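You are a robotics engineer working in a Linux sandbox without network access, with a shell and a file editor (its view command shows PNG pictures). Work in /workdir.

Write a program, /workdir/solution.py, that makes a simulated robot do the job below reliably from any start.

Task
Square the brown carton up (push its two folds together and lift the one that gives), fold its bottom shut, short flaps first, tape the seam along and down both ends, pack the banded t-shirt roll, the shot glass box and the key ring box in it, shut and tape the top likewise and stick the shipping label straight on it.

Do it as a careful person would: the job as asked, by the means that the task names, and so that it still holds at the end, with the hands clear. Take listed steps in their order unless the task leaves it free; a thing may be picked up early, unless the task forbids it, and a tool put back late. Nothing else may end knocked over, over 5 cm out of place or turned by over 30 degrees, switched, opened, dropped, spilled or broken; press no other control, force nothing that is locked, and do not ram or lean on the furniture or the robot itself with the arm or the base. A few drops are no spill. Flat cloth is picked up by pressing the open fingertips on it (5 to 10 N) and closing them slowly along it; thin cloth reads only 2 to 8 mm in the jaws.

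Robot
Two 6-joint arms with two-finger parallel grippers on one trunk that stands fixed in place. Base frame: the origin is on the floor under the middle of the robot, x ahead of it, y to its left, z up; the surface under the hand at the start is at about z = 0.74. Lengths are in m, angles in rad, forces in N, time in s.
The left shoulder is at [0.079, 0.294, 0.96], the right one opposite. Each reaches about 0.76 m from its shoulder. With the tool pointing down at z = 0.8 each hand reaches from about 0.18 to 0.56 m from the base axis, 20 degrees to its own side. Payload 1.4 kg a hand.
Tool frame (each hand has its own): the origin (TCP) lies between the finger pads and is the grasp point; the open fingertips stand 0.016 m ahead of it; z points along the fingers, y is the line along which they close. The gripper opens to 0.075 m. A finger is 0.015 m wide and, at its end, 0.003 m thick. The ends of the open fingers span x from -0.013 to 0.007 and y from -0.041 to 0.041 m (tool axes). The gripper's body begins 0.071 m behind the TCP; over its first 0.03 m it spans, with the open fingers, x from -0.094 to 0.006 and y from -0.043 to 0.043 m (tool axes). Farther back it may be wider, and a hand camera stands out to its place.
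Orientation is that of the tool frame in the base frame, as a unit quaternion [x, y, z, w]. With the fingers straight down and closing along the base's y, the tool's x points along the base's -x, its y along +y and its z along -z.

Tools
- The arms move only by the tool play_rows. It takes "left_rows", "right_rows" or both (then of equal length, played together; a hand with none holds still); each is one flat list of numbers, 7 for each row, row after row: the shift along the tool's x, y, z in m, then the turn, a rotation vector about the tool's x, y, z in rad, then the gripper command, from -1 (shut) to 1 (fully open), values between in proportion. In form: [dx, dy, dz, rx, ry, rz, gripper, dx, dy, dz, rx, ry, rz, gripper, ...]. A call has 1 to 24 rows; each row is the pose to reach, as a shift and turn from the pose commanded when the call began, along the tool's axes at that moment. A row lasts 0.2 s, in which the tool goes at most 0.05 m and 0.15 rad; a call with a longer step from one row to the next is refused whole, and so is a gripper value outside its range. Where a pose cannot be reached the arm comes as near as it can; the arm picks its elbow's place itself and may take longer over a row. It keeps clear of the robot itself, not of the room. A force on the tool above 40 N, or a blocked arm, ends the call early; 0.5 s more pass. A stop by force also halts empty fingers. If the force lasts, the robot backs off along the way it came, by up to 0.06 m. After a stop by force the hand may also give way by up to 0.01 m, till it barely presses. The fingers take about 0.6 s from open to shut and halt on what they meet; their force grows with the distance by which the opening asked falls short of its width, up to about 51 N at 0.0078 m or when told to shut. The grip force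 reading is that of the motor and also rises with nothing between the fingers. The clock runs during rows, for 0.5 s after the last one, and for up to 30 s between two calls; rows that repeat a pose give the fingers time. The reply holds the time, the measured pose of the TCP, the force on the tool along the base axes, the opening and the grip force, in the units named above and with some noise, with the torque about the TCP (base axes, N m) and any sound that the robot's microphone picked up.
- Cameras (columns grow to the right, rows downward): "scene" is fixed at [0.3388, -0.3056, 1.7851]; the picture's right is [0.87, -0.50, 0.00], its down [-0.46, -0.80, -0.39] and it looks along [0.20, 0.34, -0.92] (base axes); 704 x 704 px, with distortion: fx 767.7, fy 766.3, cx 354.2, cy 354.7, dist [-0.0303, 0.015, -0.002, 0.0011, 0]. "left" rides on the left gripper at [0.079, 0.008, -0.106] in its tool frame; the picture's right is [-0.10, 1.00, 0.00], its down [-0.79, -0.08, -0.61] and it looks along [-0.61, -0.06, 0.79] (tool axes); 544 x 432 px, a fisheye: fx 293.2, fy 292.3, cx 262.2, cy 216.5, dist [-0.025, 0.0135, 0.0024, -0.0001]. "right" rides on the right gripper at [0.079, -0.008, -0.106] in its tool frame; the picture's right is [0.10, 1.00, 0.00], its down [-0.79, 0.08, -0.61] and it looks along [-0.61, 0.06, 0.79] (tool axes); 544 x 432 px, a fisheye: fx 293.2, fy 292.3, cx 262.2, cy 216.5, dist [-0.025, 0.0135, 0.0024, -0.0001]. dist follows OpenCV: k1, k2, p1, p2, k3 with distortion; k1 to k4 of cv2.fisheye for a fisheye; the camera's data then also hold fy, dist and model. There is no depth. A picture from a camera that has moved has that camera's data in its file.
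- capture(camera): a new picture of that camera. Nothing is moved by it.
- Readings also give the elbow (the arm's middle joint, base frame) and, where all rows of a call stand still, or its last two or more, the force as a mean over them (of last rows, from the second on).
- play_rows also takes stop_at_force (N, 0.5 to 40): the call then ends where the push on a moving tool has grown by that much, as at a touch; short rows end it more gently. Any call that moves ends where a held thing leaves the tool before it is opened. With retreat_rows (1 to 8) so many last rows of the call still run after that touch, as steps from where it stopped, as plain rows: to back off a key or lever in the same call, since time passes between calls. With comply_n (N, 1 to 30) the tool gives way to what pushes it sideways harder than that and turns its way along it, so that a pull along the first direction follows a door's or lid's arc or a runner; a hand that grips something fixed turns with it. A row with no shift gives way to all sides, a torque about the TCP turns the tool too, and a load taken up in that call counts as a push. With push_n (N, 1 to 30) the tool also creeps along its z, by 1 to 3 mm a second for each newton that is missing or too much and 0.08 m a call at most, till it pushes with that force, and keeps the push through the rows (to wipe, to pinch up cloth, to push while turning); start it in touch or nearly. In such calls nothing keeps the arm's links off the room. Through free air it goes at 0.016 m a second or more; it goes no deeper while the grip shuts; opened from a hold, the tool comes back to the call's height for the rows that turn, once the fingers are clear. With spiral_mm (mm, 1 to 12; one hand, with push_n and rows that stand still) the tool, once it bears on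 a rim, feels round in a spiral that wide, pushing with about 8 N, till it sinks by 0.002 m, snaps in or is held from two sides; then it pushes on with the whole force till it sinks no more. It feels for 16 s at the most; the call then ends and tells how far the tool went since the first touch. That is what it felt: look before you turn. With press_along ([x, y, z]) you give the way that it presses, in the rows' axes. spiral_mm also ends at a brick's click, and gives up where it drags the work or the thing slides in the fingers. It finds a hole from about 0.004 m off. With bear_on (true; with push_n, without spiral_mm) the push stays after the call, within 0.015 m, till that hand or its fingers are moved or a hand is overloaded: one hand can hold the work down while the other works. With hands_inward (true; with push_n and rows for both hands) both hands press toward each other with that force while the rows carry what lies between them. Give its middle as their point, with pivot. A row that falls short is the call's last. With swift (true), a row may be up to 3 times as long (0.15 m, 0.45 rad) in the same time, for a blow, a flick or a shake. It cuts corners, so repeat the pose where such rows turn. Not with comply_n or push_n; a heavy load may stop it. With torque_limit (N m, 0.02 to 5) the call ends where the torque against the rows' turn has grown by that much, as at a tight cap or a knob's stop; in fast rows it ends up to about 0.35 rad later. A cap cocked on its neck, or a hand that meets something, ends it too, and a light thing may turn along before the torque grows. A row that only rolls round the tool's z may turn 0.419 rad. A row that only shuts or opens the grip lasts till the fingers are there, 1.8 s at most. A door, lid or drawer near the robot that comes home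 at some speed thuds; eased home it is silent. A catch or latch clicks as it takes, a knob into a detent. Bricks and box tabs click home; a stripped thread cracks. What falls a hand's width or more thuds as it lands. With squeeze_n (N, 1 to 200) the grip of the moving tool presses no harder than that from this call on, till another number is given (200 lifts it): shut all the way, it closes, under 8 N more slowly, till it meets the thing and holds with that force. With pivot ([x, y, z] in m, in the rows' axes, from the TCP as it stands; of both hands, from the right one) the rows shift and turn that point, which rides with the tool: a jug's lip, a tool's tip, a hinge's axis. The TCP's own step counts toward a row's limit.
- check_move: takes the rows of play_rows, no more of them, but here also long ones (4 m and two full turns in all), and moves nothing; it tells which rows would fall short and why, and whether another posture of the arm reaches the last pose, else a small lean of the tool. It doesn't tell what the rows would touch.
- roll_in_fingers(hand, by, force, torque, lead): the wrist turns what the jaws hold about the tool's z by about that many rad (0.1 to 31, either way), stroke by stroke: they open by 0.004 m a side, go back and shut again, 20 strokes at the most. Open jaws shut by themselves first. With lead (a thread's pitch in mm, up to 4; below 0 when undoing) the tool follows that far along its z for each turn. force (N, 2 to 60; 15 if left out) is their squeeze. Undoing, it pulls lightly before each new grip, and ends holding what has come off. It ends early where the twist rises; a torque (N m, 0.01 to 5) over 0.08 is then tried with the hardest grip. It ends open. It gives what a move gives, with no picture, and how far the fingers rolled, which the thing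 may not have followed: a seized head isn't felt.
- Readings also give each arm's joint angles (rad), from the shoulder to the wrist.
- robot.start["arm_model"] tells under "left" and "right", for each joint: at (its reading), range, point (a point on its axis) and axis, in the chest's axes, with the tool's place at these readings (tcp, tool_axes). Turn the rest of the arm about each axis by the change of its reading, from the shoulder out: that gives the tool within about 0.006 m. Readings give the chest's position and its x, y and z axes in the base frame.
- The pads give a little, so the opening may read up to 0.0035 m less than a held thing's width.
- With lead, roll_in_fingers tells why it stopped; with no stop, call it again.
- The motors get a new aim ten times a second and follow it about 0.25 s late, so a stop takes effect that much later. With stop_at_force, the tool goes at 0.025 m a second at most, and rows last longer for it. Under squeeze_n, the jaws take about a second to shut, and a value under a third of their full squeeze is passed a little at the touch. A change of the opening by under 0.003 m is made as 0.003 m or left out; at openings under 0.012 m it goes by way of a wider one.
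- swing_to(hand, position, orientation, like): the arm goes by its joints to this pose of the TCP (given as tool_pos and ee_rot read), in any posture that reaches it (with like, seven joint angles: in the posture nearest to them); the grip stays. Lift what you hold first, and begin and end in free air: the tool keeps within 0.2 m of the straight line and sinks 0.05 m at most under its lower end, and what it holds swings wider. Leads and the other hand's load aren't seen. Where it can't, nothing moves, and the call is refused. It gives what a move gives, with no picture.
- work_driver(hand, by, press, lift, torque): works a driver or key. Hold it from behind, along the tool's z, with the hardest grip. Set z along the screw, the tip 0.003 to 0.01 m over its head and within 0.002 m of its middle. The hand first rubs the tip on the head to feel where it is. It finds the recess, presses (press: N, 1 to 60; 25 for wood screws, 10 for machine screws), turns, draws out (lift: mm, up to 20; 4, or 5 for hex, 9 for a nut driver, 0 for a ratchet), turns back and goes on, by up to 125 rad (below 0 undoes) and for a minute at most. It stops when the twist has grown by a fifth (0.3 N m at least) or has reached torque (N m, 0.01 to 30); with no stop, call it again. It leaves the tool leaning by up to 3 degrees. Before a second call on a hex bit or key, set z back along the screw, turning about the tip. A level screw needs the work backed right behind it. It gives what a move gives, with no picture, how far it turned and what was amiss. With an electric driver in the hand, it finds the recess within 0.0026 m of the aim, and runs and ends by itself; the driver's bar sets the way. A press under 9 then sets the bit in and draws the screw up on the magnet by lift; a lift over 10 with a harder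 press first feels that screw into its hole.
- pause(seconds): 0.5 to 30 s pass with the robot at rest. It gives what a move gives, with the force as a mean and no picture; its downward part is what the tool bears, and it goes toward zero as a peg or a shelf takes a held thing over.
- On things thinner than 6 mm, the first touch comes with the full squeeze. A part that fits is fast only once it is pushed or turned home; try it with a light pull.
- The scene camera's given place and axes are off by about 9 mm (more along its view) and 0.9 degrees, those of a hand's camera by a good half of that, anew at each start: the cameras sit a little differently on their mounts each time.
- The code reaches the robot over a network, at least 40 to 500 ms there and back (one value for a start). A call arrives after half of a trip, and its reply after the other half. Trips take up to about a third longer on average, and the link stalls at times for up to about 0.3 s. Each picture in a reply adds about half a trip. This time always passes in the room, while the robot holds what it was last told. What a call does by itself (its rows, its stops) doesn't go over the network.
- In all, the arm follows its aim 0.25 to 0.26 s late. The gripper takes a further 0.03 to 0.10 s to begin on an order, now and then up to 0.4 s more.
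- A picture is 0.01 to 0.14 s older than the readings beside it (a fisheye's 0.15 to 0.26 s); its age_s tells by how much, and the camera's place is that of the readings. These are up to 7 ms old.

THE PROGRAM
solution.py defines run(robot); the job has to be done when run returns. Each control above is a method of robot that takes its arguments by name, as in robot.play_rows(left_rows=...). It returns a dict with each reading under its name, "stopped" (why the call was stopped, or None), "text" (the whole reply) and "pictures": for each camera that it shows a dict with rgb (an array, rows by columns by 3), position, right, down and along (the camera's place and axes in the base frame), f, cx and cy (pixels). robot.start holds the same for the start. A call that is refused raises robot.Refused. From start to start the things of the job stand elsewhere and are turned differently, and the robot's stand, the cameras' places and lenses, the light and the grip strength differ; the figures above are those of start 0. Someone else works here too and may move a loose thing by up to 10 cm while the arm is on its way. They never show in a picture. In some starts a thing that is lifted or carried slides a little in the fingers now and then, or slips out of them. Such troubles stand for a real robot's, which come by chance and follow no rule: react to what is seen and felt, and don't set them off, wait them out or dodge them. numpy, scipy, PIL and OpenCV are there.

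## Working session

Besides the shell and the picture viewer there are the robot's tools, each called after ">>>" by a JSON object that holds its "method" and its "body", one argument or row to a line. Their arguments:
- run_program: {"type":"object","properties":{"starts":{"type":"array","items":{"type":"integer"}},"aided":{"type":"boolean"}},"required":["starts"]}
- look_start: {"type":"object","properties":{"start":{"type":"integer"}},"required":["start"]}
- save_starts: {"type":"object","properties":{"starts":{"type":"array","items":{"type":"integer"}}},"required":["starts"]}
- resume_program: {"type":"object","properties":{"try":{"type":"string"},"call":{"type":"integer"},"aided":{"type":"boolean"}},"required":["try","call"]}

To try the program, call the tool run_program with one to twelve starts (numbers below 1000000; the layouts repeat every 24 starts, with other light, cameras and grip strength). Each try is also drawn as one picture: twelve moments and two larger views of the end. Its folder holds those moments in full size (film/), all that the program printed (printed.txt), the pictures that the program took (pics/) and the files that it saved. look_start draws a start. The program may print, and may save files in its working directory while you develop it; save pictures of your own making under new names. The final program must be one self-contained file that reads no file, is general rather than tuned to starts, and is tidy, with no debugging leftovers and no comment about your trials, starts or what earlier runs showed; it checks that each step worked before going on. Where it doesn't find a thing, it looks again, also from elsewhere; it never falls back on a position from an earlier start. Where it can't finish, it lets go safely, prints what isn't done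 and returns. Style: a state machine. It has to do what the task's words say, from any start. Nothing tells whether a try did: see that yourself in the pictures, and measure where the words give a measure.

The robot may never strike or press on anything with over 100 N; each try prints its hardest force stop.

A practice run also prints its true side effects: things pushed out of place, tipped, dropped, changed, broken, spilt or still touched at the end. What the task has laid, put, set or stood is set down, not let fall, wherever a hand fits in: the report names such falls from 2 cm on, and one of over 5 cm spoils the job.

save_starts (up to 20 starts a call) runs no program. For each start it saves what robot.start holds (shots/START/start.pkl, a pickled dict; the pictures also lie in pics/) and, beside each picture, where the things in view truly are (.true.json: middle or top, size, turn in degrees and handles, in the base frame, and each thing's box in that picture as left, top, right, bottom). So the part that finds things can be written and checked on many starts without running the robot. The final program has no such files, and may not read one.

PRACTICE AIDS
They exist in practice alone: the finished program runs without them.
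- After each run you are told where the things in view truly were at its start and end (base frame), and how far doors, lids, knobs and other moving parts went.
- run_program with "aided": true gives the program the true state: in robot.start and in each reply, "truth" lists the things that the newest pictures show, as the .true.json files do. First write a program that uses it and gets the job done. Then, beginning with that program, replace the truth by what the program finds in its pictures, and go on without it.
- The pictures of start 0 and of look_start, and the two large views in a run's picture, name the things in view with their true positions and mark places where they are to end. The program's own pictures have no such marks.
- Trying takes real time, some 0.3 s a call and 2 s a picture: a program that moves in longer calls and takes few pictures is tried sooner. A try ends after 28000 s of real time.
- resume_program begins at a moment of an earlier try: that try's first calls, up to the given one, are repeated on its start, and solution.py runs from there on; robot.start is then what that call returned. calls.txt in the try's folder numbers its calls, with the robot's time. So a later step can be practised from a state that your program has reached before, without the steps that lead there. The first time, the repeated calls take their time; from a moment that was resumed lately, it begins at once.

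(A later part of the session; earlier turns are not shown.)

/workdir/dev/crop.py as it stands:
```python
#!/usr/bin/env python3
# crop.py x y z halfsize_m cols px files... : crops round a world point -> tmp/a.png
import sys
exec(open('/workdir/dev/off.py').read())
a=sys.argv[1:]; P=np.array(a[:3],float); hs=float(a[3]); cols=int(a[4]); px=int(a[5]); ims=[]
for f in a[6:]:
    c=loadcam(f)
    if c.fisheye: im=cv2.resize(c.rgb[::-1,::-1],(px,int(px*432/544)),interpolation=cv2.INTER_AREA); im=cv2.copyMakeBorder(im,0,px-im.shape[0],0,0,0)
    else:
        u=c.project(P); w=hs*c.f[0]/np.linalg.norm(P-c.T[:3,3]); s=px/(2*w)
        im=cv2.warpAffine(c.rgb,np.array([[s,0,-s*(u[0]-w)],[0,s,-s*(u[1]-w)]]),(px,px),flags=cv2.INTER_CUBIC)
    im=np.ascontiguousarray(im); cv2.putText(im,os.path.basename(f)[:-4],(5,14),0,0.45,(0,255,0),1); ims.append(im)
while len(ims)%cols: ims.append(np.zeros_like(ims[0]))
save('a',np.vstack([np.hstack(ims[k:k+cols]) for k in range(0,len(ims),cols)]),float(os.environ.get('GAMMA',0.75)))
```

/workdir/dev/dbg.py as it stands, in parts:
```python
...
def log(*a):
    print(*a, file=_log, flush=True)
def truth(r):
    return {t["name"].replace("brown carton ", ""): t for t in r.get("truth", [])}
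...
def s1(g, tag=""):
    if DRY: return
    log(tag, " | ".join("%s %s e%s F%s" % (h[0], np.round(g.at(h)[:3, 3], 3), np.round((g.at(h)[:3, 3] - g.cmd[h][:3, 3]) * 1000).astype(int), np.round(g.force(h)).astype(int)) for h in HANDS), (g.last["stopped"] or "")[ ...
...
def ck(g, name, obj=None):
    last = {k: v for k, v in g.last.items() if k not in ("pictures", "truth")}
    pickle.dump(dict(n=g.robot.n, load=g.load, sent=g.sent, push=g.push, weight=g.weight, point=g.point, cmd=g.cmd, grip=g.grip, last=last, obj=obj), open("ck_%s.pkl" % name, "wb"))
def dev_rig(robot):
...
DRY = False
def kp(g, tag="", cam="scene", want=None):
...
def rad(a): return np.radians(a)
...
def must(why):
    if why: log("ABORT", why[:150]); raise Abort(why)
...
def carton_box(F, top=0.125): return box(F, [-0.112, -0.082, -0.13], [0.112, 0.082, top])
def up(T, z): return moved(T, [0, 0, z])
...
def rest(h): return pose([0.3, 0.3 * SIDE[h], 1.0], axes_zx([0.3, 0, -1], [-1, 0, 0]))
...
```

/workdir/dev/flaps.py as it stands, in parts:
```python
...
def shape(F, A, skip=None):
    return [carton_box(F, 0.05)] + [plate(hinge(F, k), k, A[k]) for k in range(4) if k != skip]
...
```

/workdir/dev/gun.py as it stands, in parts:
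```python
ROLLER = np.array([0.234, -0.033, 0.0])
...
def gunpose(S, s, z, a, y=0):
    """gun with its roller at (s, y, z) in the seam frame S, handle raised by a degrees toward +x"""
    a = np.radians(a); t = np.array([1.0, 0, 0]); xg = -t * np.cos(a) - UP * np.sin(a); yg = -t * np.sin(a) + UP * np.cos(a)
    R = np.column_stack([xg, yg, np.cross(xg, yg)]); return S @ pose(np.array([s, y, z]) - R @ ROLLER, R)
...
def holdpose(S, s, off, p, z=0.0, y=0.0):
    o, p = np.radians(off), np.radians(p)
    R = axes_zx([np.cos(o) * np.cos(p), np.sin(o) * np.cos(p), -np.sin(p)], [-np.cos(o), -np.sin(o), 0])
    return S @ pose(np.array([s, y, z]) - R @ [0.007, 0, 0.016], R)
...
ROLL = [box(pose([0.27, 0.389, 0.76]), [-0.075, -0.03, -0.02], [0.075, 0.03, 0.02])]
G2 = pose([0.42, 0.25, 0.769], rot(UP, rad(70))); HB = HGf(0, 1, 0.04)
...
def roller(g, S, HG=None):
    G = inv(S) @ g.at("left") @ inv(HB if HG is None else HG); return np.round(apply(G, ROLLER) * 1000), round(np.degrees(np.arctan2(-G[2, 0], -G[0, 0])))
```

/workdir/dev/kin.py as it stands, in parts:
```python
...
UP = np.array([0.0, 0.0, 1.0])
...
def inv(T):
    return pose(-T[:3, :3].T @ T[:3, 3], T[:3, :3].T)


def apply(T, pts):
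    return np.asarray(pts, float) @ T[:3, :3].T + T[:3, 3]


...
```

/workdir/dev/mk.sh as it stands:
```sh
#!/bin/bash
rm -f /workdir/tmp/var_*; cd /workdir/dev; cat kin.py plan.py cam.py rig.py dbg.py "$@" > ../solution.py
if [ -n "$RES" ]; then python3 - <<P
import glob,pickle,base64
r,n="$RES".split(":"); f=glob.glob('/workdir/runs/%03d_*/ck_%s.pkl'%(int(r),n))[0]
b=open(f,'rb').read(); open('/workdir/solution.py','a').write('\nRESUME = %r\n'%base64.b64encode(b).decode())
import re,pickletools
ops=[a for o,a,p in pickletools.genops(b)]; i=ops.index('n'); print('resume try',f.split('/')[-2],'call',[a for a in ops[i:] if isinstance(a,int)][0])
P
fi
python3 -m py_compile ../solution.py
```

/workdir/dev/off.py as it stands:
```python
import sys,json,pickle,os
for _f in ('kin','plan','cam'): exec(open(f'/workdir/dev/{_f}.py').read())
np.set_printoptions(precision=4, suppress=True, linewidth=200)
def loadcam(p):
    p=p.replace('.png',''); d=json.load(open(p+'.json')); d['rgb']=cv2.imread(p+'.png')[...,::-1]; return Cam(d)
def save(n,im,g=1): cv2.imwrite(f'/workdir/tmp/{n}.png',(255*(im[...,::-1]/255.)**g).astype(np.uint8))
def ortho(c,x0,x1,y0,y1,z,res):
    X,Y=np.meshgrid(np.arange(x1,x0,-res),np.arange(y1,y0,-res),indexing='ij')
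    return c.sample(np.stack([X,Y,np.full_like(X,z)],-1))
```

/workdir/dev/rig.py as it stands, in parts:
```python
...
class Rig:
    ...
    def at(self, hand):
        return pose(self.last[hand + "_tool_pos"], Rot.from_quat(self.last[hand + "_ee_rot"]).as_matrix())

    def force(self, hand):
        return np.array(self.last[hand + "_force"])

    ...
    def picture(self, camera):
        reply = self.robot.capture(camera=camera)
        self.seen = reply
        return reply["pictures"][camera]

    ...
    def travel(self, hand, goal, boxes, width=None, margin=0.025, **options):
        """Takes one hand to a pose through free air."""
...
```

View /workdir/tmp/a.png

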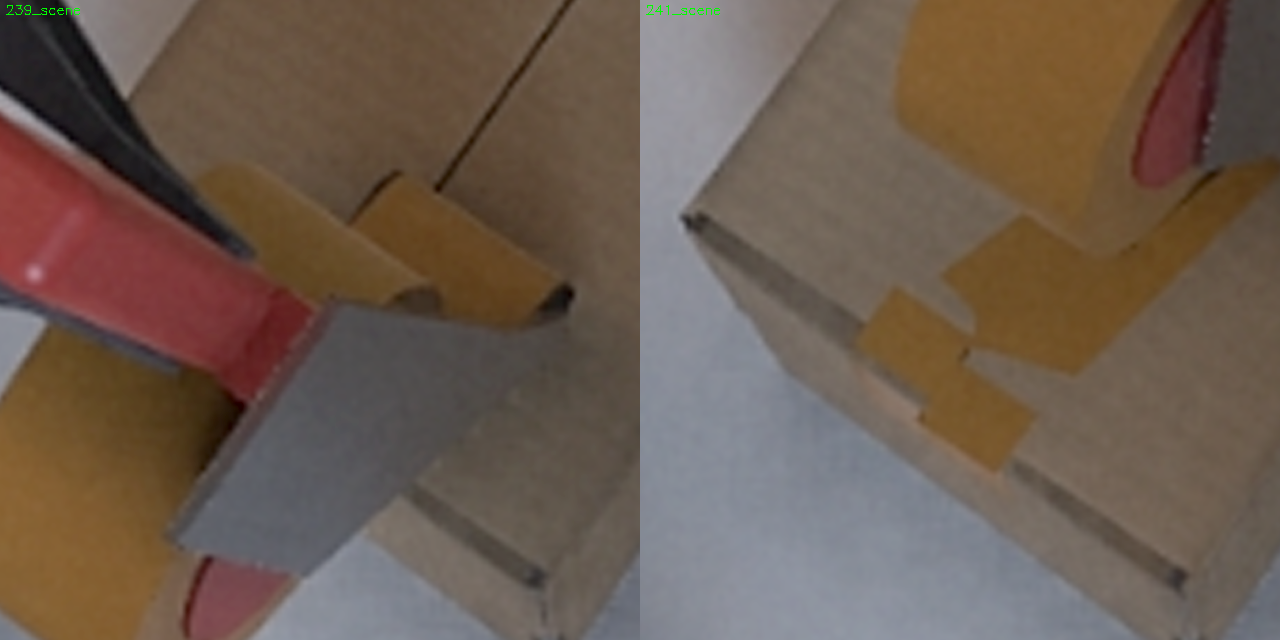

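```bash
cd /workdir; cat >> dev/gun.py <<'E'
def gun_truth(g, S):
    t = truth(g.seen).get("red tape gun") if not DRY else None
    if not t: return ""
    h, c = apply(inv(S), t["handles"][0]), apply(inv(S), t["centre"]); d = c - h
    a = np.arctan2(d[2], d[0]) + np.arctan2(0.0175, 0.0935); lat = d[1] / 0.0935
    xg = np.array([np.cos(a), lat, np.sin(a)]); yg = np.array([np.sin(a), 0, -np.cos(a)])
    return "true roller %s a %.0f handle %s" % (np.round((h + 0.234 * xg - 0.033 * yg) * 1000), np.degrees(np.arctan2(-xg[2], -xg[0])), np.round(h * 1000))
E
cat > dev/e31.py <<'E'
def run(robot):
    try: go(robot)
    except Abort: pass
def go(robot):
    g = dev_rig(robot); F, sw, zt = g.obj; S = up(F, 0.053); X = S[:3, 0]
    P = lambda s, z, a: gunpose(S, s, z, a) @ HB
    def now(): return apply(inv(S) @ g.at("left") @ inv(HB), ROLLER)
    def rep(t): log(t, "roller", roller(g, S), g.force("left"))
    def look(t=""): kp(g, t); log("     ", gun_truth(g, S))
    look()
    H = holdpose(S, -0.06, 65, 45, 0.0, -0.052)
    must(g.travel("right", up(H, 0.04), [carton_box(F, 0.055)], 0.0, 0.015)); must(g.go(right=H, push=dict(right=-8 * UP), step=0.01)); s1(g, "hold")
    must(g.go(left=P(0.07, zt + 0.002, 45), push=dict(left=-UP * 4), step=0.008, turn=0.06)); rep("45"); look(); zt = now()[2]
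    for s in np.arange(0.08, 0.16, 0.006):
        must(g.go(left=P(s, zt, 45), push=dict(left=-UP * 3))); rep("   s %.3f" % s)
        if now()[2] < zt - 0.006: break
    se = now()[0]; look("edge")
    must(g.go(left=P(se + 0.004, zt - 0.02, 45), push=dict(left=-X * 2), step=0.005)); rep("round")
    must(g.go(left=P(se + 0.002, zt - 0.03, 45), push=dict(left=-X * 3.5), step=0.005)); rep("wall"); se = now()[0]
    must(g.go(left=P(se, zt - 0.07, 43), step=0.006)); rep("down"); look(); ck(g, "down", (F, se, zt))
    for a in (50, 57, 64, 71, 78):
        must(g.go(left=P(se, zt - 0.07, a))); rep("   a %d" % a)
        if "snap" in g.last["text"]: break
    look(); must(g.go(left=P(se + 0.04, zt - 0.06, a), push=dict(left=[0, 0, 0]), step=0.01)); rep("off"); must(g.go(left=P(se + 0.04, 0.05, a))); look()
    must(g.go(push=dict(right=[0, 0, 0]))); must(g.go(right=up(g.cmd["right"], 0.04), step=0.01))
    must(g.travel("left", up(G2 @ HB, 0.06), [carton_box(F, 0.055)] + ROLL, None, 0.02)); must(g.travel("right", rest("right"), [carton_box(F, 0.055)])); look(); ck(g, "taped", F)
E
RES=50:mid dev/mk.sh gun.py flaps.py e31.py; dev/dry | grep '!!'
```

```text
resume try 050_start14 call 193
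!!ARMS 0.002
!!ARMS 0.003
```

>>> {"method": "resume_program", "body": {
  "try": "050_start14",
  "call": 193,
  "aided": true
}}

```text
start 14: the program ran to its end; ended at 421 s after 32 calls; force stops 0; side effects: tape gun is still touched; picture: runs/051_start14/film.png
truly, at the start (base frame, m): banded t-shirt roll middle [0.453, 0.375, 0.76], turned 15.0 degrees; brown carton inside top [0.418, 0.173, 0.818], turned -88.0 degrees; shot glass box middle [0.525, -0.192, 0.762], turned -73.0 degrees; key ring box middle [0.381, -0.274, 0.753], turned 40.0 degrees; shipping label middle [0.641, -0.197, 0.815], turned -86.0 degrees; brown carton left bottom flap middle [0.377, 0.202, 0.748], turned to 0.0 degrees (shut 90.0, open 0.0); brown carton front bottom flap middle [0.374, 0.172, 0.742], turned to 0.0 degrees (shut 90.0, open 0.0); brown carton left wall middle [0.462, 0.205, 0.748], turned to 2.0 degrees (shut 90.0, open 0.0); silicone wrap middle [0.472, -0.398, 0.772], turned -90.0 degrees; silicone wrap middle [0.472, -0.315, 0.772], turned -90.0 degrees; brown carton back bottom flap middle [0.38, 0.022, 0.751], turned to 0.0 degrees (shut 90.0, open 0.0); brown carton left top flap middle [0.547, 0.208, 0.748], turned to 0.0 degrees (shut 90.0, open 0.0); brown carton front top flap middle [0.552, 0.178, 0.742], turned to 0.0 degrees (shut 90.0, open 0.0); brown carton right bottom flap middle [0.385, -0.008, 0.744], turned to -0.0 degrees (shut 90.0, open 0.0); brown carton back wall middle [0.468, 0.025, 0.751], turned to 178.0 degrees (shut 90.0, open 0.0); silicone wrap middle [0.555, -0.398, 0.772], turned -90.0 degrees
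truly, at the end (base frame, m): brown carton middle [0.365, 0.069, 0.866], turned -152.0 degrees; banded t-shirt roll middle [0.27, 0.389, 0.76], turned 0.0 degrees; brown carton inside top [0.401, 0.002, 0.911], turned -152.0 degrees; shot glass box middle [0.253, -0.342, 0.762], turned -179.0 degrees; key ring box middle [0.248, -0.418, 0.753], turned 1.0 degrees; shipping label middle [0.641, -0.197, 0.815], turned -86.0 degrees; red tape gun middle [0.434, 0.342, 0.827], turned 71.0 degrees; brown carton left wall middle [0.495, 0.051, 0.866], turned to 89.7 degrees (shut 90.0, open 0.0); brown carton left bottom flap middle [0.461, 0.034, 0.91], turned to 94.7 degrees (shut 90.0, open 0.0); brown carton front bottom flap middle [0.382, 0.036, 0.917], turned to 90.1 degrees (shut 90.0, open 0.0); brown carton right wall middle [0.306, -0.049, 0.866], turned to 89.7 degrees (shut 90.0, open 0.0); brown carton right bottom flap middle [0.34, -0.031, 0.91], turned to 95.1 degrees (shut 90.0, open 0.0); folded printed t-shirt middle [0.394, 0.56, 0.771], turned -89.0 degrees; silicone wrap middle [0.472, -0.315, 0.772], turned -90.0 degrees; folded printed t-shirt middle [0.388, 0.566, 0.792], turned -90.0 degrees; folded printed t-shirt middle [0.397, 0.564, 0.75], turned -91.0 degrees
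truly, parts that move: brown carton left bottom flap turns from 90 (shut) to 0 (open) degrees: 0 at the start, 0 to 94.8 on the way, 94.7 at the end; brown carton front bottom flap turns from 90 (shut) to 0 (open) degrees: 0 at the start, 0 to 90.4 on the way, 90.1 at the end; brown carton left wall turns from 90 (shut) to 0 (open) degrees: 2 at the start, 2 to 89.7 on the way, 89.7 at the end; brown carton back bottom flap turns from 90 (shut) to 0 (open) degrees: 0 at the start, 0 to 90.5 on the way, 90.5 at the end; brown carton left top flap turns from 90 (shut) to 0 (open) degrees: 0 at the start, 0 to 0 on the way, 0 at the end; brown carton front top flap turns from 90 (shut) to 0 (open) degrees: 0 at the start, 0 to 0 on the way, 0 at the end; brown carton right bottom flap turns from 90 (shut) to 0 (open) degrees: -0 at the start, -0 to 95.2 on the way, 95.1 at the end; brown carton back wall turns from 90 (shut) to 0 (open) degrees: 178 at the start, 90.3 to 178 on the way, 90.3 at the end
```

```bash
cd /workdir; dev/show; R=$(dev/last)pics; dev/crop.py 0.44 0.01 0.92 0.18 3 440 $(ls $R/*.png | tail -6)
```

```text
/workdir/runs/051_start14/
 #194 t=369 backB=90 backwall=93 frontB=90 leftB=95 leftwall=87 rightB=95 rightwall=87 | c [ 0.407 -0.003  0.866] x [ 0.91  0.42 -0.  ] z [ 0. -0. -1.]
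      true roller [  7. -18.  13.] a 73 handle [ 45.   2. 246.]
   >> heard: snap
hold l [0.453 0.015 1.116] e[-2  1  3] F[-2  1  1] | r [ 0.367 -0.093  0.934] e[ -7 -11  -2] F[-4 -2  9] 
45 roller (array([62., -1.,  8.]), 44) [-3.3 -0.6  1.4]
 #198 t=380 backB=90 backwall=93 frontB=90 leftB=95 leftwall=87 rightB=95 rightwall=87 | c [ 0.406 -0.002  0.866] x [ 0.91  0.42 -0.  ] z [-0. -0. -1.]
      true roller [ 53. -10.  11.] a 47 handle [187.  -2. 206.]
   s 0.080 roller (array([72.,  1.,  8.]), 44) [-9.1  1.  -1.9]
   s 0.086 roller (array([80.,  1.,  8.]), 44) [-7.2  0.8 -2.8]
   s 0.092 roller (array([86.,  0.,  9.]), 44) [-5.7  0.4 -2.3]
   s 0.098 roller (array([93.,  1.,  8.]), 44) [-11.   -0.2  -1.8]
   s 0.104 roller (array([99.,  1.,  9.]), 44) [-3.6  0.4 -1.7]
   s 0.110 roller (array([105.,   1.,   9.]), 45) [-5.2  0.8 -1.8]
   s 0.116 roller (array([112.,   1.,   9.]), 45) [-6.8  0.6 -3.1]
   s 0.122 roller (array([126.,  -2.,   1.]), 46) [-12.5   0.3  -5.1]
edge #207 t=390 backB=90 backwall=92 frontB=90 leftB=95 leftwall=88 rightB=95 rightwall=88 | c [ 0.406 -0.001  0.866] x [ 0.91  0.42 -0.  ] z [-0. -0. -1.]
      true roller [118. -12.   3.] a 49 handle [247.  -2. 201.]
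round roller (array([126.,   0., -10.]), 45) [ 9.8 -0.8 -3.9]
wall roller (array([125.,   1., -20.]), 45) [ 4.5  1.9 -2.3]
down roller (array([125.,   0., -47.]), 43) [ 3.7  1.3 -1.1]
 #211 t=397 backB=90 backwall=92 frontB=90 leftB=95 leftwall=88 rightB=95 rightwall=88 | c [0.404 0.    0.866] x [ 0.9   0.44 -0.  ] z [-0. -0. -1.]
      true roller [121.  -8. -54.] a 46 handle [260.   4. 138.]
   a 50 roller (array([122.,   3., -63.]), 48) [10.3  0.9 -3.6]
   a 57 roller (array([124.,   1., -57.]), 56) [ 4.   1.8 -4.8]
   a 64 roller (array([127.,  -0., -52.]), 64) [ 9.4  1.5 -2.1]
   a 71 roller (array([129.,  -3., -50.]), 71) [ 7.3  2.3 -0.6]
   a 78 roller (array([132.,  -4., -47.]), 79) [ 4.3  2.9 -3.2]
 #217 t=403 backB=90 backwall=90 frontB=90 leftB=95 leftwall=90 rightB=95 rightwall=90 | c [ 0.399 -0.     0.866] x [ 0.88  0.47 -0.  ] z [-0. -0. -1.]
      true roller [133. -17. -38.] a 82 handle [131.   5. 199.]
off roller (array([164.,   1., -54.]), 78) [-4.4  0.6 -4.5]
 #220 t=408 backB=90 backwall=90 frontB=90 leftB=95 leftwall=90 rightB=95 rightwall=90 | c [ 0.399 -0.     0.866] x [ 0.88  0.47 -0.  ] z [-0. -0. -1.]
      true roller [159. -13.  50.] a 80 handle [166.  -1. 286.]
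 #225 t=420 backwall=90 frontB=90 leftB=95 leftwall=90 rightB=95 rightwall=90 | c [0.401 0.001 0.866] x [ 0.88  0.47 -0.  ] z [-0. -0. -1.]
      true roller [344. 421. -23.] a -172 handle [117. 223. -90.]
225 420.4 s capture
```

View /workdir/tmp/a.png

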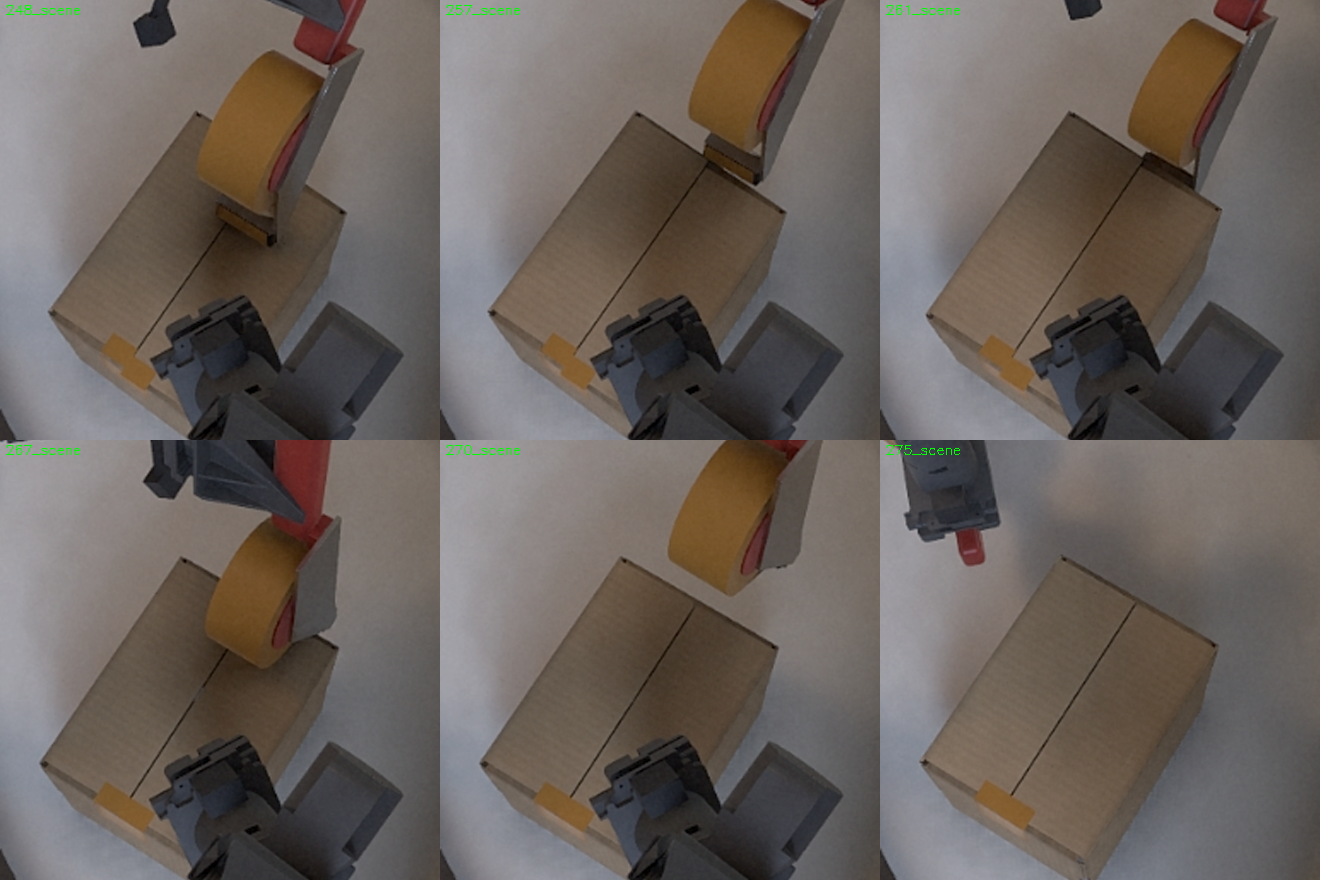

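```bash
cd /workdir; cat > dev/e32.py <<'E'
def run(robot):
    try: go(robot)
    except Abort: pass
def go(robot):
    g = dev_rig(robot); F = g.obj; S = up(F, 0.053); X = S[:3, 0]
    P = lambda s, z, a: gunpose(S, s, z, a, 0.01) @ HB
    def now(): return apply(inv(S) @ g.at("left") @ inv(HB), ROLLER)
    def rep(t): log(t, "roller", roller(g, S), g.force("left"))
    def look(t=""): kp(g, t); log("     ", gun_truth(g, S))
    must(g.travel("left", P(-0.06, 0.05, 60), [carton_box(F, 0.055)] + ROLL, None, 0.02))
    for a, N in ((90, 12), (65, 12), (45, 12), (30, 6), (15, 6)):
        must(g.go(left=P(-0.06, 0.04, a), push=dict(left=[0, 0, 0]))); must(g.go(left=P(-0.06, 0.008, a), step=0.01)); must(g.go(push=dict(left=-UP * N), hold=2)); rep("a %d N %d" % (a, N))
        z = now()[2]; must(g.go(left=P(-0.025, z, a), step=0.007)); rep("   dragged"); look()
        if "rip" in g.last["text"]: break
        must(g.go(left=P(-0.025, 0.04, a), push=dict(left=[0, 0, 0])))
    ck(g, "begun", (F, a, N, z))
    must(g.go(left=P(0.02, z, a), step=0.007)); rep("   dragged"); look()
E
RES=51:taped dev/mk.sh gun.py flaps.py e32.py; dev/dry | grep '!!'
```

```text
resume try 051_start14 call 225
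```

>>> {"method": "resume_program", "body": {
  "try": "051_start14",
  "call": 225,
  "aided": true
}}

```text
start 14: the program ran to its end; ended at 433 s after 4 calls; force stops 0; side effects: tape gun is still touched; picture: runs/052_start14/film.png
truly, at the start (base frame, m): banded t-shirt roll middle [0.453, 0.375, 0.76], turned 15.0 degrees; brown carton inside top [0.418, 0.173, 0.818], turned -88.0 degrees; shot glass box middle [0.525, -0.192, 0.762], turned -73.0 degrees; key ring box middle [0.381, -0.274, 0.753], turned 40.0 degrees; shipping label middle [0.641, -0.197, 0.815], turned -86.0 degrees; brown carton left bottom flap middle [0.377, 0.202, 0.748], turned to 0.0 degrees (shut 90.0, open 0.0); brown carton front bottom flap middle [0.374, 0.172, 0.742], turned to 0.0 degrees (shut 90.0, open 0.0); brown carton left wall middle [0.462, 0.205, 0.748], turned to 2.0 degrees (shut 90.0, open 0.0); silicone wrap middle [0.472, -0.398, 0.772], turned -90.0 degrees; silicone wrap middle [0.472, -0.315, 0.772], turned -90.0 degrees; brown carton back bottom flap middle [0.38, 0.022, 0.751], turned to 0.0 degrees (shut 90.0, open 0.0); brown carton left top flap middle [0.547, 0.208, 0.748], turned to 0.0 degrees (shut 90.0, open 0.0); brown carton front top flap middle [0.552, 0.178, 0.742], turned to 0.0 degrees (shut 90.0, open 0.0); brown carton right bottom flap middle [0.385, -0.008, 0.744], turned to -0.0 degrees (shut 90.0, open 0.0); brown carton back wall middle [0.468, 0.025, 0.751], turned to 178.0 degrees (shut 90.0, open 0.0); silicone wrap middle [0.555, -0.398, 0.772], turned -90.0 degrees
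truly, at the end (base frame, m): brown carton middle [0.365, 0.068, 0.866], turned -152.0 degrees; banded t-shirt roll middle [0.27, 0.389, 0.76], turned 0.0 degrees; brown carton inside top [0.401, 0.0, 0.911], turned -152.0 degrees; shot glass box middle [0.253, -0.342, 0.762], turned -179.0 degrees; key ring box middle [0.248, -0.418, 0.753], turned 1.0 degrees; shipping label middle [0.641, -0.197, 0.815], turned -86.0 degrees; red tape gun middle [0.296, -0.049, 1.069], turned -20.0 degrees; brown carton right bottom flap middle [0.34, -0.032, 0.91], turned to 95.1 degrees (shut 90.0, open 0.0); brown carton front bottom flap middle [0.383, 0.034, 0.917], turned to 90.6 degrees (shut 90.0, open 0.0); brown carton back bottom flap middle [0.419, -0.034, 0.917], turned to 90.4 degrees (shut 90.0, open 0.0); brown carton right wall middle [0.307, -0.05, 0.866], turned to 89.7 degrees (shut 90.0, open 0.0); brown carton left bottom flap middle [0.462, 0.032, 0.91], turned to 94.7 degrees (shut 90.0, open 0.0); silicone wrap middle [0.472, -0.315, 0.772], turned -90.0 degrees; brown carton back wall middle [0.437, -0.068, 0.866], turned to 90.3 degrees (shut 90.0, open 0.0); silicone wrap middle [0.472, -0.398, 0.772], turned -90.0 degrees; brown carton right top flap middle [0.307, -0.05, 0.782], turned to -0.0 degrees (shut 90.0, open 0.0)
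truly, parts that move: brown carton left bottom flap turns from 90 (shut) to 0 (open) degrees: 0 at the start, 0 to 94.8 on the way, 94.7 at the end; brown carton front bottom flap turns from 90 (shut) to 0 (open) degrees: 0 at the start, 0 to 90.6 on the way, 90.6 at the end; brown carton left wall turns from 90 (shut) to 0 (open) degrees: 2 at the start, 2 to 89.7 on the way, 89.7 at the end; brown carton back bottom flap turns from 90 (shut) to 0 (open) degrees: 0 at the start, 0 to 90.5 on the way, 90.4 at the end; brown carton left top flap turns from 90 (shut) to 0 (open) degrees: 0 at the start, 0 to 0 on the way, 0 at the end; brown carton front top flap turns from 90 (shut) to 0 (open) degrees: 0 at the start, 0 to 0 on the way, 0 at the end; brown carton right bottom flap turns from 90 (shut) to 0 (open) degrees: -0 at the start, -0 to 95.1 on the way, 95.1 at the end; brown carton back wall turns from 90 (shut) to 0 (open) degrees: 178 at the start, 90.3 to 178 on the way, 90.3 at the end
```

```bash
cd /workdir; dev/show | cut -c1-130; R=$(dev/last)pics; dev/crop.py 0.40 0.0 0.92 0.15 3 400 $(ls $R/*.png | tail -3)
```

```text
/workdir/runs/052_start14/
   >> heard: rip
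   >> stops so far: 1
   >> stopped in row 6 (left hand): the arm was blocked; the commanded pose is now the measured one
ABORT stopped in row 6 (left hand): the arm was blocked; the commanded pose is now the measured one
229 432.7 s play_rows
```

View /workdir/tmp/a.png

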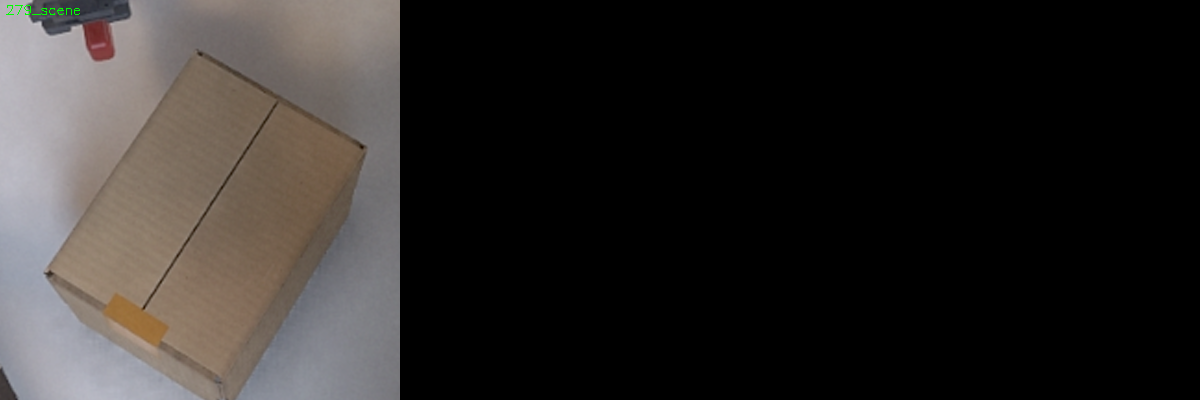

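```bash
cd /workdir; R=$(dev/last); ls $R/film | tail -4; cat $R/calls.txt | tail -5; python3 -c "
import cv2,glob
f=sorted(glob.glob('$R/film/*'))
im=cv2.imread('$R/film.png'); print(im.shape); h=im.shape[0]; cv2.imwrite('tmp/a.png', im[int(h*0.55):])"
```

```text
08_420s.png
09_420s.png
10_433s.png
11_433s.png
225 420.4 s capture
226 426.6 s play_rows
227 428.3 s play_rows
228 430.1 s play_rows
229 432.7 s play_rows
(1000, 1280, 3)
```

View /workdir/tmp/a.png

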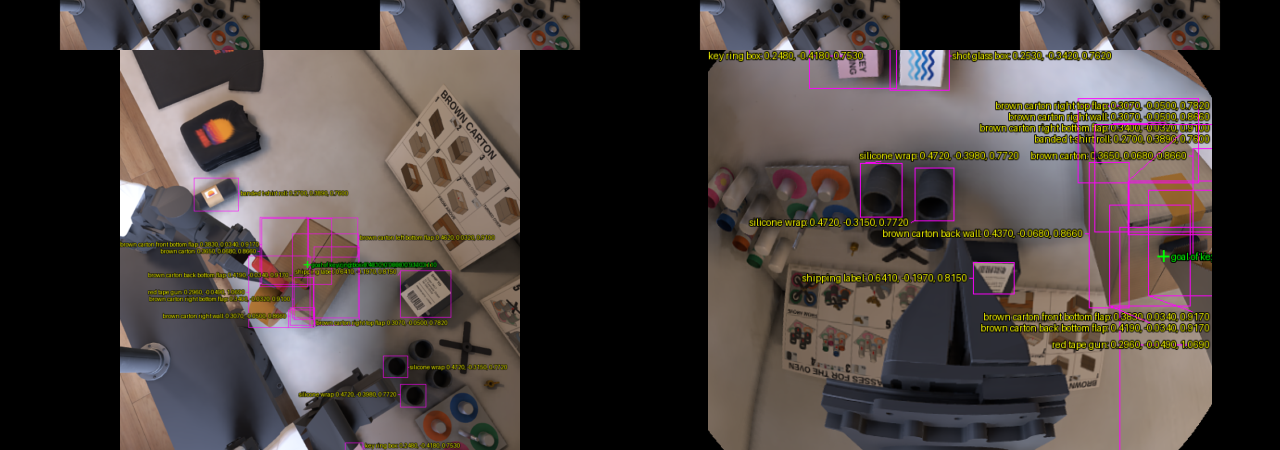

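```bash
cd /workdir; cat > dev/e32.py <<'E'
def run(robot):
    try: go(robot)
    except Abort: pass
def go(robot):
    g = dev_rig(robot); F = g.obj; S = up(F, 0.053); X = S[:3, 0]
    P = lambda s, z, a: gunpose(S, s, z, a, 0.012) @ HB
    def now(): return apply(inv(S) @ g.at("left") @ inv(HB), ROLLER)
    def rep(t): log(t, "roller", roller(g, S), g.force("left"))
    def look(t=""): kp(g, t); log("     ", gun_truth(g, S)); g.picture("right")
    must(g.travel("right", holdpose(S, -0.02, 85, 62, 0.0, -0.11), [carton_box(F, 0.055)], 0.075, 0.02))
    must(g.travel("left", P(-0.06, 0.05, 60), [carton_box(F, 0.055)] + ROLL, None, 0.02))
    a = 85
    must(g.go(left=P(-0.06, 0.04, a))); must(g.go(left=P(-0.06, 0.002, a), step=0.01))
    for N in (2, 4, 6, 8):
        g.go(push=dict(left=-UP * N), hold=2); rep("a %d N %d" % (a, N))
    look(); z = now()[2]
    for s, N, a in ((-0.04, 8, 85), (-0.02, 8, 85), (0.0, 6, 85), (0.02, 4, 85), (0.04, 4, 65), (0.06, 8, 50), (0.08, 4, 45)):
        must(g.go(left=P(s, z + (90 - a) * 0.00015, a), push=dict(left=-UP * N), step=0.007, turn=0.07)); rep("   dragged %s" % ((s, N, a),))
        if s in (-0.02, 0.02, 0.08): look()
    must(g.go(left=P(0.08, 0.05, 45), push=dict(left=[0, 0, 0]), step=0.01)); rep("lifted"); look()
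E
RES=51:taped dev/mk.sh gun.py flaps.py e32.py; dev/dry | grep '!!'
```

```text
resume try 051_start14 call 225
```

>>> {"method": "resume_program", "body": {
  "try": "051_start14",
  "call": 225,
  "aided": true
}}

```text
start 14: the program ran to its end; ended at 464 s after 26 calls; force stops 0; side effects: tape gun is still touched; picture: runs/053_start14/film.png
truly, at the start (base frame, m): banded t-shirt roll middle [0.453, 0.375, 0.76], turned 15.0 degrees; brown carton inside top [0.418, 0.173, 0.818], turned -88.0 degrees; shot glass box middle [0.525, -0.192, 0.762], turned -73.0 degrees; key ring box middle [0.381, -0.274, 0.753], turned 40.0 degrees; shipping label middle [0.641, -0.197, 0.815], turned -86.0 degrees; brown carton left bottom flap middle [0.377, 0.202, 0.748], turned to 0.0 degrees (shut 90.0, open 0.0); brown carton front bottom flap middle [0.374, 0.172, 0.742], turned to 0.0 degrees (shut 90.0, open 0.0); brown carton left wall middle [0.462, 0.205, 0.748], turned to 2.0 degrees (shut 90.0, open 0.0); silicone wrap middle [0.472, -0.398, 0.772], turned -90.0 degrees; silicone wrap middle [0.472, -0.315, 0.772], turned -90.0 degrees; brown carton back bottom flap middle [0.38, 0.022, 0.751], turned to 0.0 degrees (shut 90.0, open 0.0); brown carton left top flap middle [0.547, 0.208, 0.748], turned to 0.0 degrees (shut 90.0, open 0.0); brown carton front top flap middle [0.552, 0.178, 0.742], turned to 0.0 degrees (shut 90.0, open 0.0); brown carton right bottom flap middle [0.385, -0.008, 0.744], turned to -0.0 degrees (shut 90.0, open 0.0); brown carton back wall middle [0.468, 0.025, 0.751], turned to 178.0 degrees (shut 90.0, open 0.0); silicone wrap middle [0.555, -0.398, 0.772], turned -90.0 degrees
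truly, at the end (base frame, m): brown carton middle [0.365, 0.068, 0.866], turned -152.0 degrees; banded t-shirt roll middle [0.27, 0.389, 0.76], turned 0.0 degrees; brown carton inside top [0.402, 0.0, 0.911], turned -152.0 degrees; shot glass box middle [0.253, -0.342, 0.762], turned -179.0 degrees; key ring box middle [0.248, -0.418, 0.753], turned 1.0 degrees; shipping label middle [0.641, -0.197, 0.815], turned -86.0 degrees; red tape gun middle [0.524, 0.057, 1.101], turned -151.0 degrees; brown carton back wall middle [0.437, -0.068, 0.866], turned to 90.3 degrees (shut 90.0, open 0.0); brown carton back bottom flap middle [0.419, -0.035, 0.917], turned to 90.2 degrees (shut 90.0, open 0.0); brown carton right bottom flap middle [0.341, -0.033, 0.91], turned to 95.1 degrees (shut 90.0, open 0.0); brown carton left bottom flap middle [0.462, 0.032, 0.91], turned to 94.7 degrees (shut 90.0, open 0.0); brown carton front bottom flap middle [0.383, 0.034, 0.917], turned to 90.6 degrees (shut 90.0, open 0.0); brown carton right wall middle [0.307, -0.051, 0.866], turned to 89.7 degrees (shut 90.0, open 0.0); brown carton back top flap middle [0.437, -0.068, 0.778], turned to 0.1 degrees (shut 90.0, open 0.0); brown carton left wall middle [0.496, 0.05, 0.866], turned to 89.7 degrees (shut 90.0, open 0.0); brown carton right top flap middle [0.307, -0.05, 0.782], turned to -0.0 degrees (shut 90.0, open 0.0)
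truly, parts that move: brown carton left bottom flap turns from 90 (shut) to 0 (open) degrees: 0 at the start, 0 to 94.7 on the way, 94.7 at the end; brown carton front bottom flap turns from 90 (shut) to 0 (open) degrees: 0 at the start, 0 to 90.6 on the way, 90.6 at the end; brown carton left wall turns from 90 (shut) to 0 (open) degrees: 2 at the start, 2 to 89.7 on the way, 89.7 at the end; brown carton back bottom flap turns from 90 (shut) to 0 (open) degrees: 0 at the start, 0 to 90.5 on the way, 90.2 at the end; brown carton left top flap turns from 90 (shut) to 0 (open) degrees: 0 at the start, 0 to 0 on the way, 0 at the end; brown carton front top flap turns from 90 (shut) to 0 (open) degrees: 0 at the start, 0 to 1.6 on the way, 1.6 at the end; brown carton right bottom flap turns from 90 (shut) to 0 (open) degrees: -0 at the start, -0 to 95.1 on the way, 95.1 at the end; brown carton back wall turns from 90 (shut) to 0 (open) degrees: 178 at the start, 90.3 to 178 on the way, 90.3 at the end
```

```bash
cd /workdir; dev/show | cut -c1-130 | grep -v backB; R=$(dev/last)pics; dev/crop.py 0.40 0.0 0.92 0.15 4 400 $(ls $R/*.png | tail -8)
```

```text
/workdir/runs/053_start14/
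   >> heard: rip
a 85 N 2 roller (array([-60.,  14.,   1.]), 85) [-1.4 -0.2 -1.2]
a 85 N 4 roller (array([-61.,  14.,   1.]), 85) [0.7 0.3 1.2]
a 85 N 6 roller (array([-59.,  15.,  -0.]), 85) [-1.2  0.6  3.7]
a 85 N 8 roller (array([-58.,  14.,  -2.]), 86) [-3.7  1.2  2.9]
      true roller [-67.  -4.  13.] a 87 handle [-89.  12. 248.]
   >> heard: rip
   dragged (-0.04, 8, 85) roller (array([-44.,  13.,  -2.]), 85) [-3.6  0.6  2. ]
   >> heard: rip
   dragged (-0.02, 8, 85) roller (array([-28.,  13.,  -2.]), 85) [-3.5 -0.4  4.1]
      true roller [-36.  -5.  12.] a 87 handle [-55.  13. 248.]
   >> heard: rip
   dragged (0.0, 6, 85) roller (array([-5., 12., -1.]), 85) [-5.7  2.1 -0.5]
   >> heard: rip
   dragged (0.02, 4, 85) roller (array([18., 11., -0.]), 85) [-5.2  1.1 -2.1]
      true roller [13. -5. 13.] a 88 handle [-12.  13. 248.]
   >> heard: rip, rip
   dragged (0.04, 4, 65) roller (array([40., 12.,  4.]), 66) [ 3.9 -1.9  2.1]
   dragged (0.06, 8, 50) roller (array([56., 11.,  6.]), 50) [-4.  -0.1  3.3]
   >> heard: rip
   dragged (0.08, 4, 45) roller (array([76., 11.,  8.]), 45) [-3.4 -0.2 -0.8]
      true roller [67. -0. 12.] a 47 handle [201.  11. 207.]
lifted roller (array([82., 12., 40.]), 45) [-0.7  0.2 -5.5]
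      true roller [74. -1. 44.] a 47 handle [207.  10. 239.]
251 463.5 s capture
```

View /workdir/tmp/a.png

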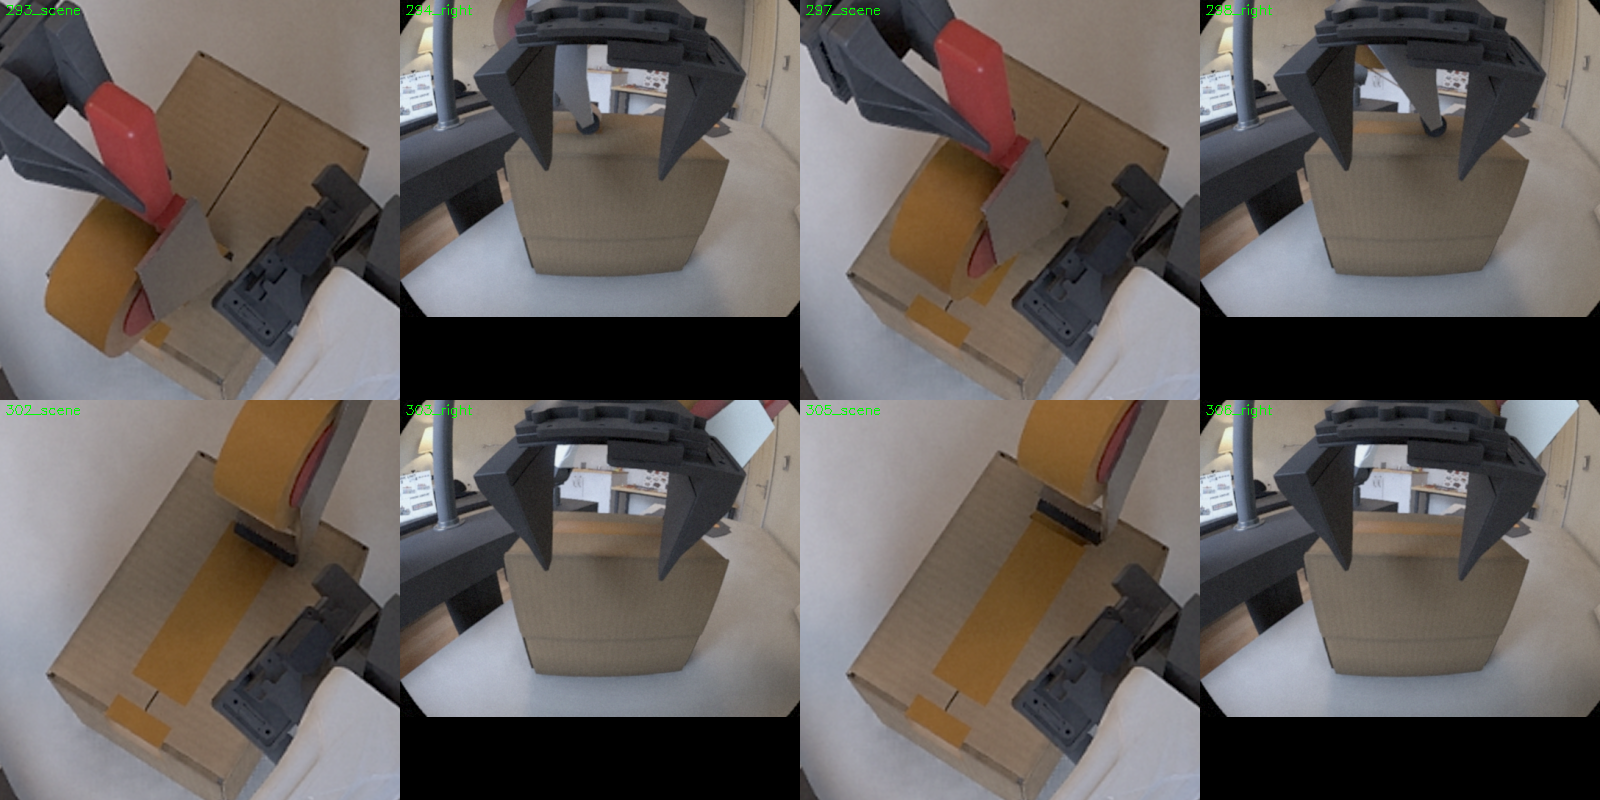

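```bash
cd /workdir; cat > dev/e33.py <<'E'
def run(robot):
    try: go(robot)
    except Abort: pass
def go(robot):
    g = dev_rig(robot); F = g.obj; S = up(F, 0.053); X = S[:3, 0]
    P = lambda s, z, a: gunpose(S, s, z, a, 0.011 + 0.004 * (a - 45) / 45) @ HB
    def now(): return apply(inv(S) @ g.at("left") @ inv(HB), ROLLER)
    def rep(t): log(t, "roller", roller(g, S), g.force("left"))
    def look(t=""): kp(g, t); log("     ", gun_truth(g, S))
    def arc(s0, z0, end, ts): return [(s0 + end * 0.0125 * np.cos(rad(t)), z0 + 0.0125 * np.sin(rad(t)), -end * np.cos(rad(t)) * X - np.sin(rad(t)) * UP) for t in ts]
    must(g.go(left=P(-0.135, -0.065, 94), step=0.01))
    must(g.go(left=P(-0.11, -0.065, 94), push=dict(left=X * 4), step=0.005, hold=2)); rep("touch")
    sw = now()[0]; zt = 0.0
    must(g.go(left=P(sw, -0.03, 94), push=dict(left=X * 4 + UP * 1.5), step=0.006)); rep("wall"); sw = now()[0]
    e = arc(sw + 0.0125, zt - 0.0125, -1, (0, 22, 45, 68, 90))
    must(g.go(left=[P(s, z, 94) for s, z, n in e] + [P(sw + 0.03, zt, 96)], push=dict(left=[n * 3 + np.cross(n, S[:3, 1]) * 1.5 for s, z, n in e] + [-UP * 4]), step=0.005)); rep("edge"); look()
    zt = now()[2]; must(g.go(left=P(sw + 0.05, zt, 98), step=0.008)); rep("top")
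    must(g.go(push=dict(right=[0, 0, 0]))); must(g.go(right=up(g.cmd["right"], 0.03), step=0.01))
    H = holdpose(S, -0.03, 75, 35, 0.0, -0.056)
    must(g.travel("right", up(H, 0.02), [carton_box(F, 0.055)], 0.0, 0.012)); must(g.go(right=H, push=dict(right=-8 * UP), step=0.01)); s1(g, "hold"); look(); ck(g, "hold", (F, sw, zt))
    must(g.go(left=[P(0.0, zt, 90), P(0.09, zt + 0.008, 45)], step=0.01, turn=0.06)); rep("45"); look(); zt = now()[2]
    e = arc(0.113, zt - 0.0125, 1, (90, 68, 45, 22, 0))
    must(g.go(left=[P(s, z, 43) for s, z, n in e] + [P(0.1255, zt - 0.03, 43)], push=dict(left=[n * 3 for s, z, n in e] + [-X * 3.5]), step=0.005)); rep("edge"); se = now()[0]
    must(g.go(left=P(se, zt - 0.07, 43), push=dict(left=-X * 3.5 - UP * 2), step=0.006)); rep("down"); look(); ck(g, "down", (F, se, zt)); z = now()[2]
    for a in (50, 57, 64, 71, 78):
        must(g.go(left=P(se, z, a), push=dict(left=-X * 3.5))); rep("   a %d" % a)
        if "snap" in g.last["text"]: break
    look(); must(g.go(left=P(se + 0.04, z, a), push=dict(left=[0, 0, 0]), step=0.01)); rep("off"); must(g.go(left=P(se + 0.04, 0.05, a))); look()
    must(g.go(push=dict(right=[0, 0, 0]))); must(g.go(right=up(g.cmd["right"], 0.04), step=0.01))
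    must(g.travel("left", up(G2 @ HB, 0.06), [carton_box(F, 0.055)] + ROLL, None, 0.02)); must(g.travel("right", rest("right"), [carton_box(F, 0.055)], 0.075)); look(); g.picture("right"); ck(g, "taped", F)
    must(g.travel("right", holdpose(S, 0.19, 75, 70, -0.03, -0.05), [carton_box(F, 0.055)])); g.picture("right")
E
RES=48:pre dev/mk.sh gun.py flaps.py e33.py; dev/dry | grep '!!'
```

```text
resume try 048_start14 call 168
!!ARMS -0.041
!!ARMS -0.057
!!ARMS -0.057
!!ARMS -0.054
!!ARMS -0.033
!!REACH right -1.36 [ 0.5285  1.2618  0.2402  1.5136  1.2444 -1.1943] [0.6004 0.0324 0.9067]
```

```bash
cd /workdir; sed -i 's/^r=R(); _d=dev_rig/Rig.at=lambda s,h: s.cmd[h]\nr=R(); _d=dev_rig/' dev/dry; sed -i 's/holdpose(S, 0.19, 75, 70, -0.03, -0.05)/holdpose(S, 0.17, 70, 45, 0.0, -0.06)/' dev/e33.py; RES=48:pre dev/mk.sh gun.py flaps.py e33.py; dev/dry | grep -A1 '!!' | cut -c1-120
```

```text
resume try 048_start14 call 168
!!REACH right -0.66 [ 0.3925  1.2225  0.2402  1.3855  0.8311 -1.1493] [0.5872 0.0075 0.9355]
```

```bash
cd /workdir; sed -i '$ d' dev/e33.py; RES=48:pre dev/mk.sh gun.py flaps.py e33.py
```

```text
resume try 048_start14 call 168
```

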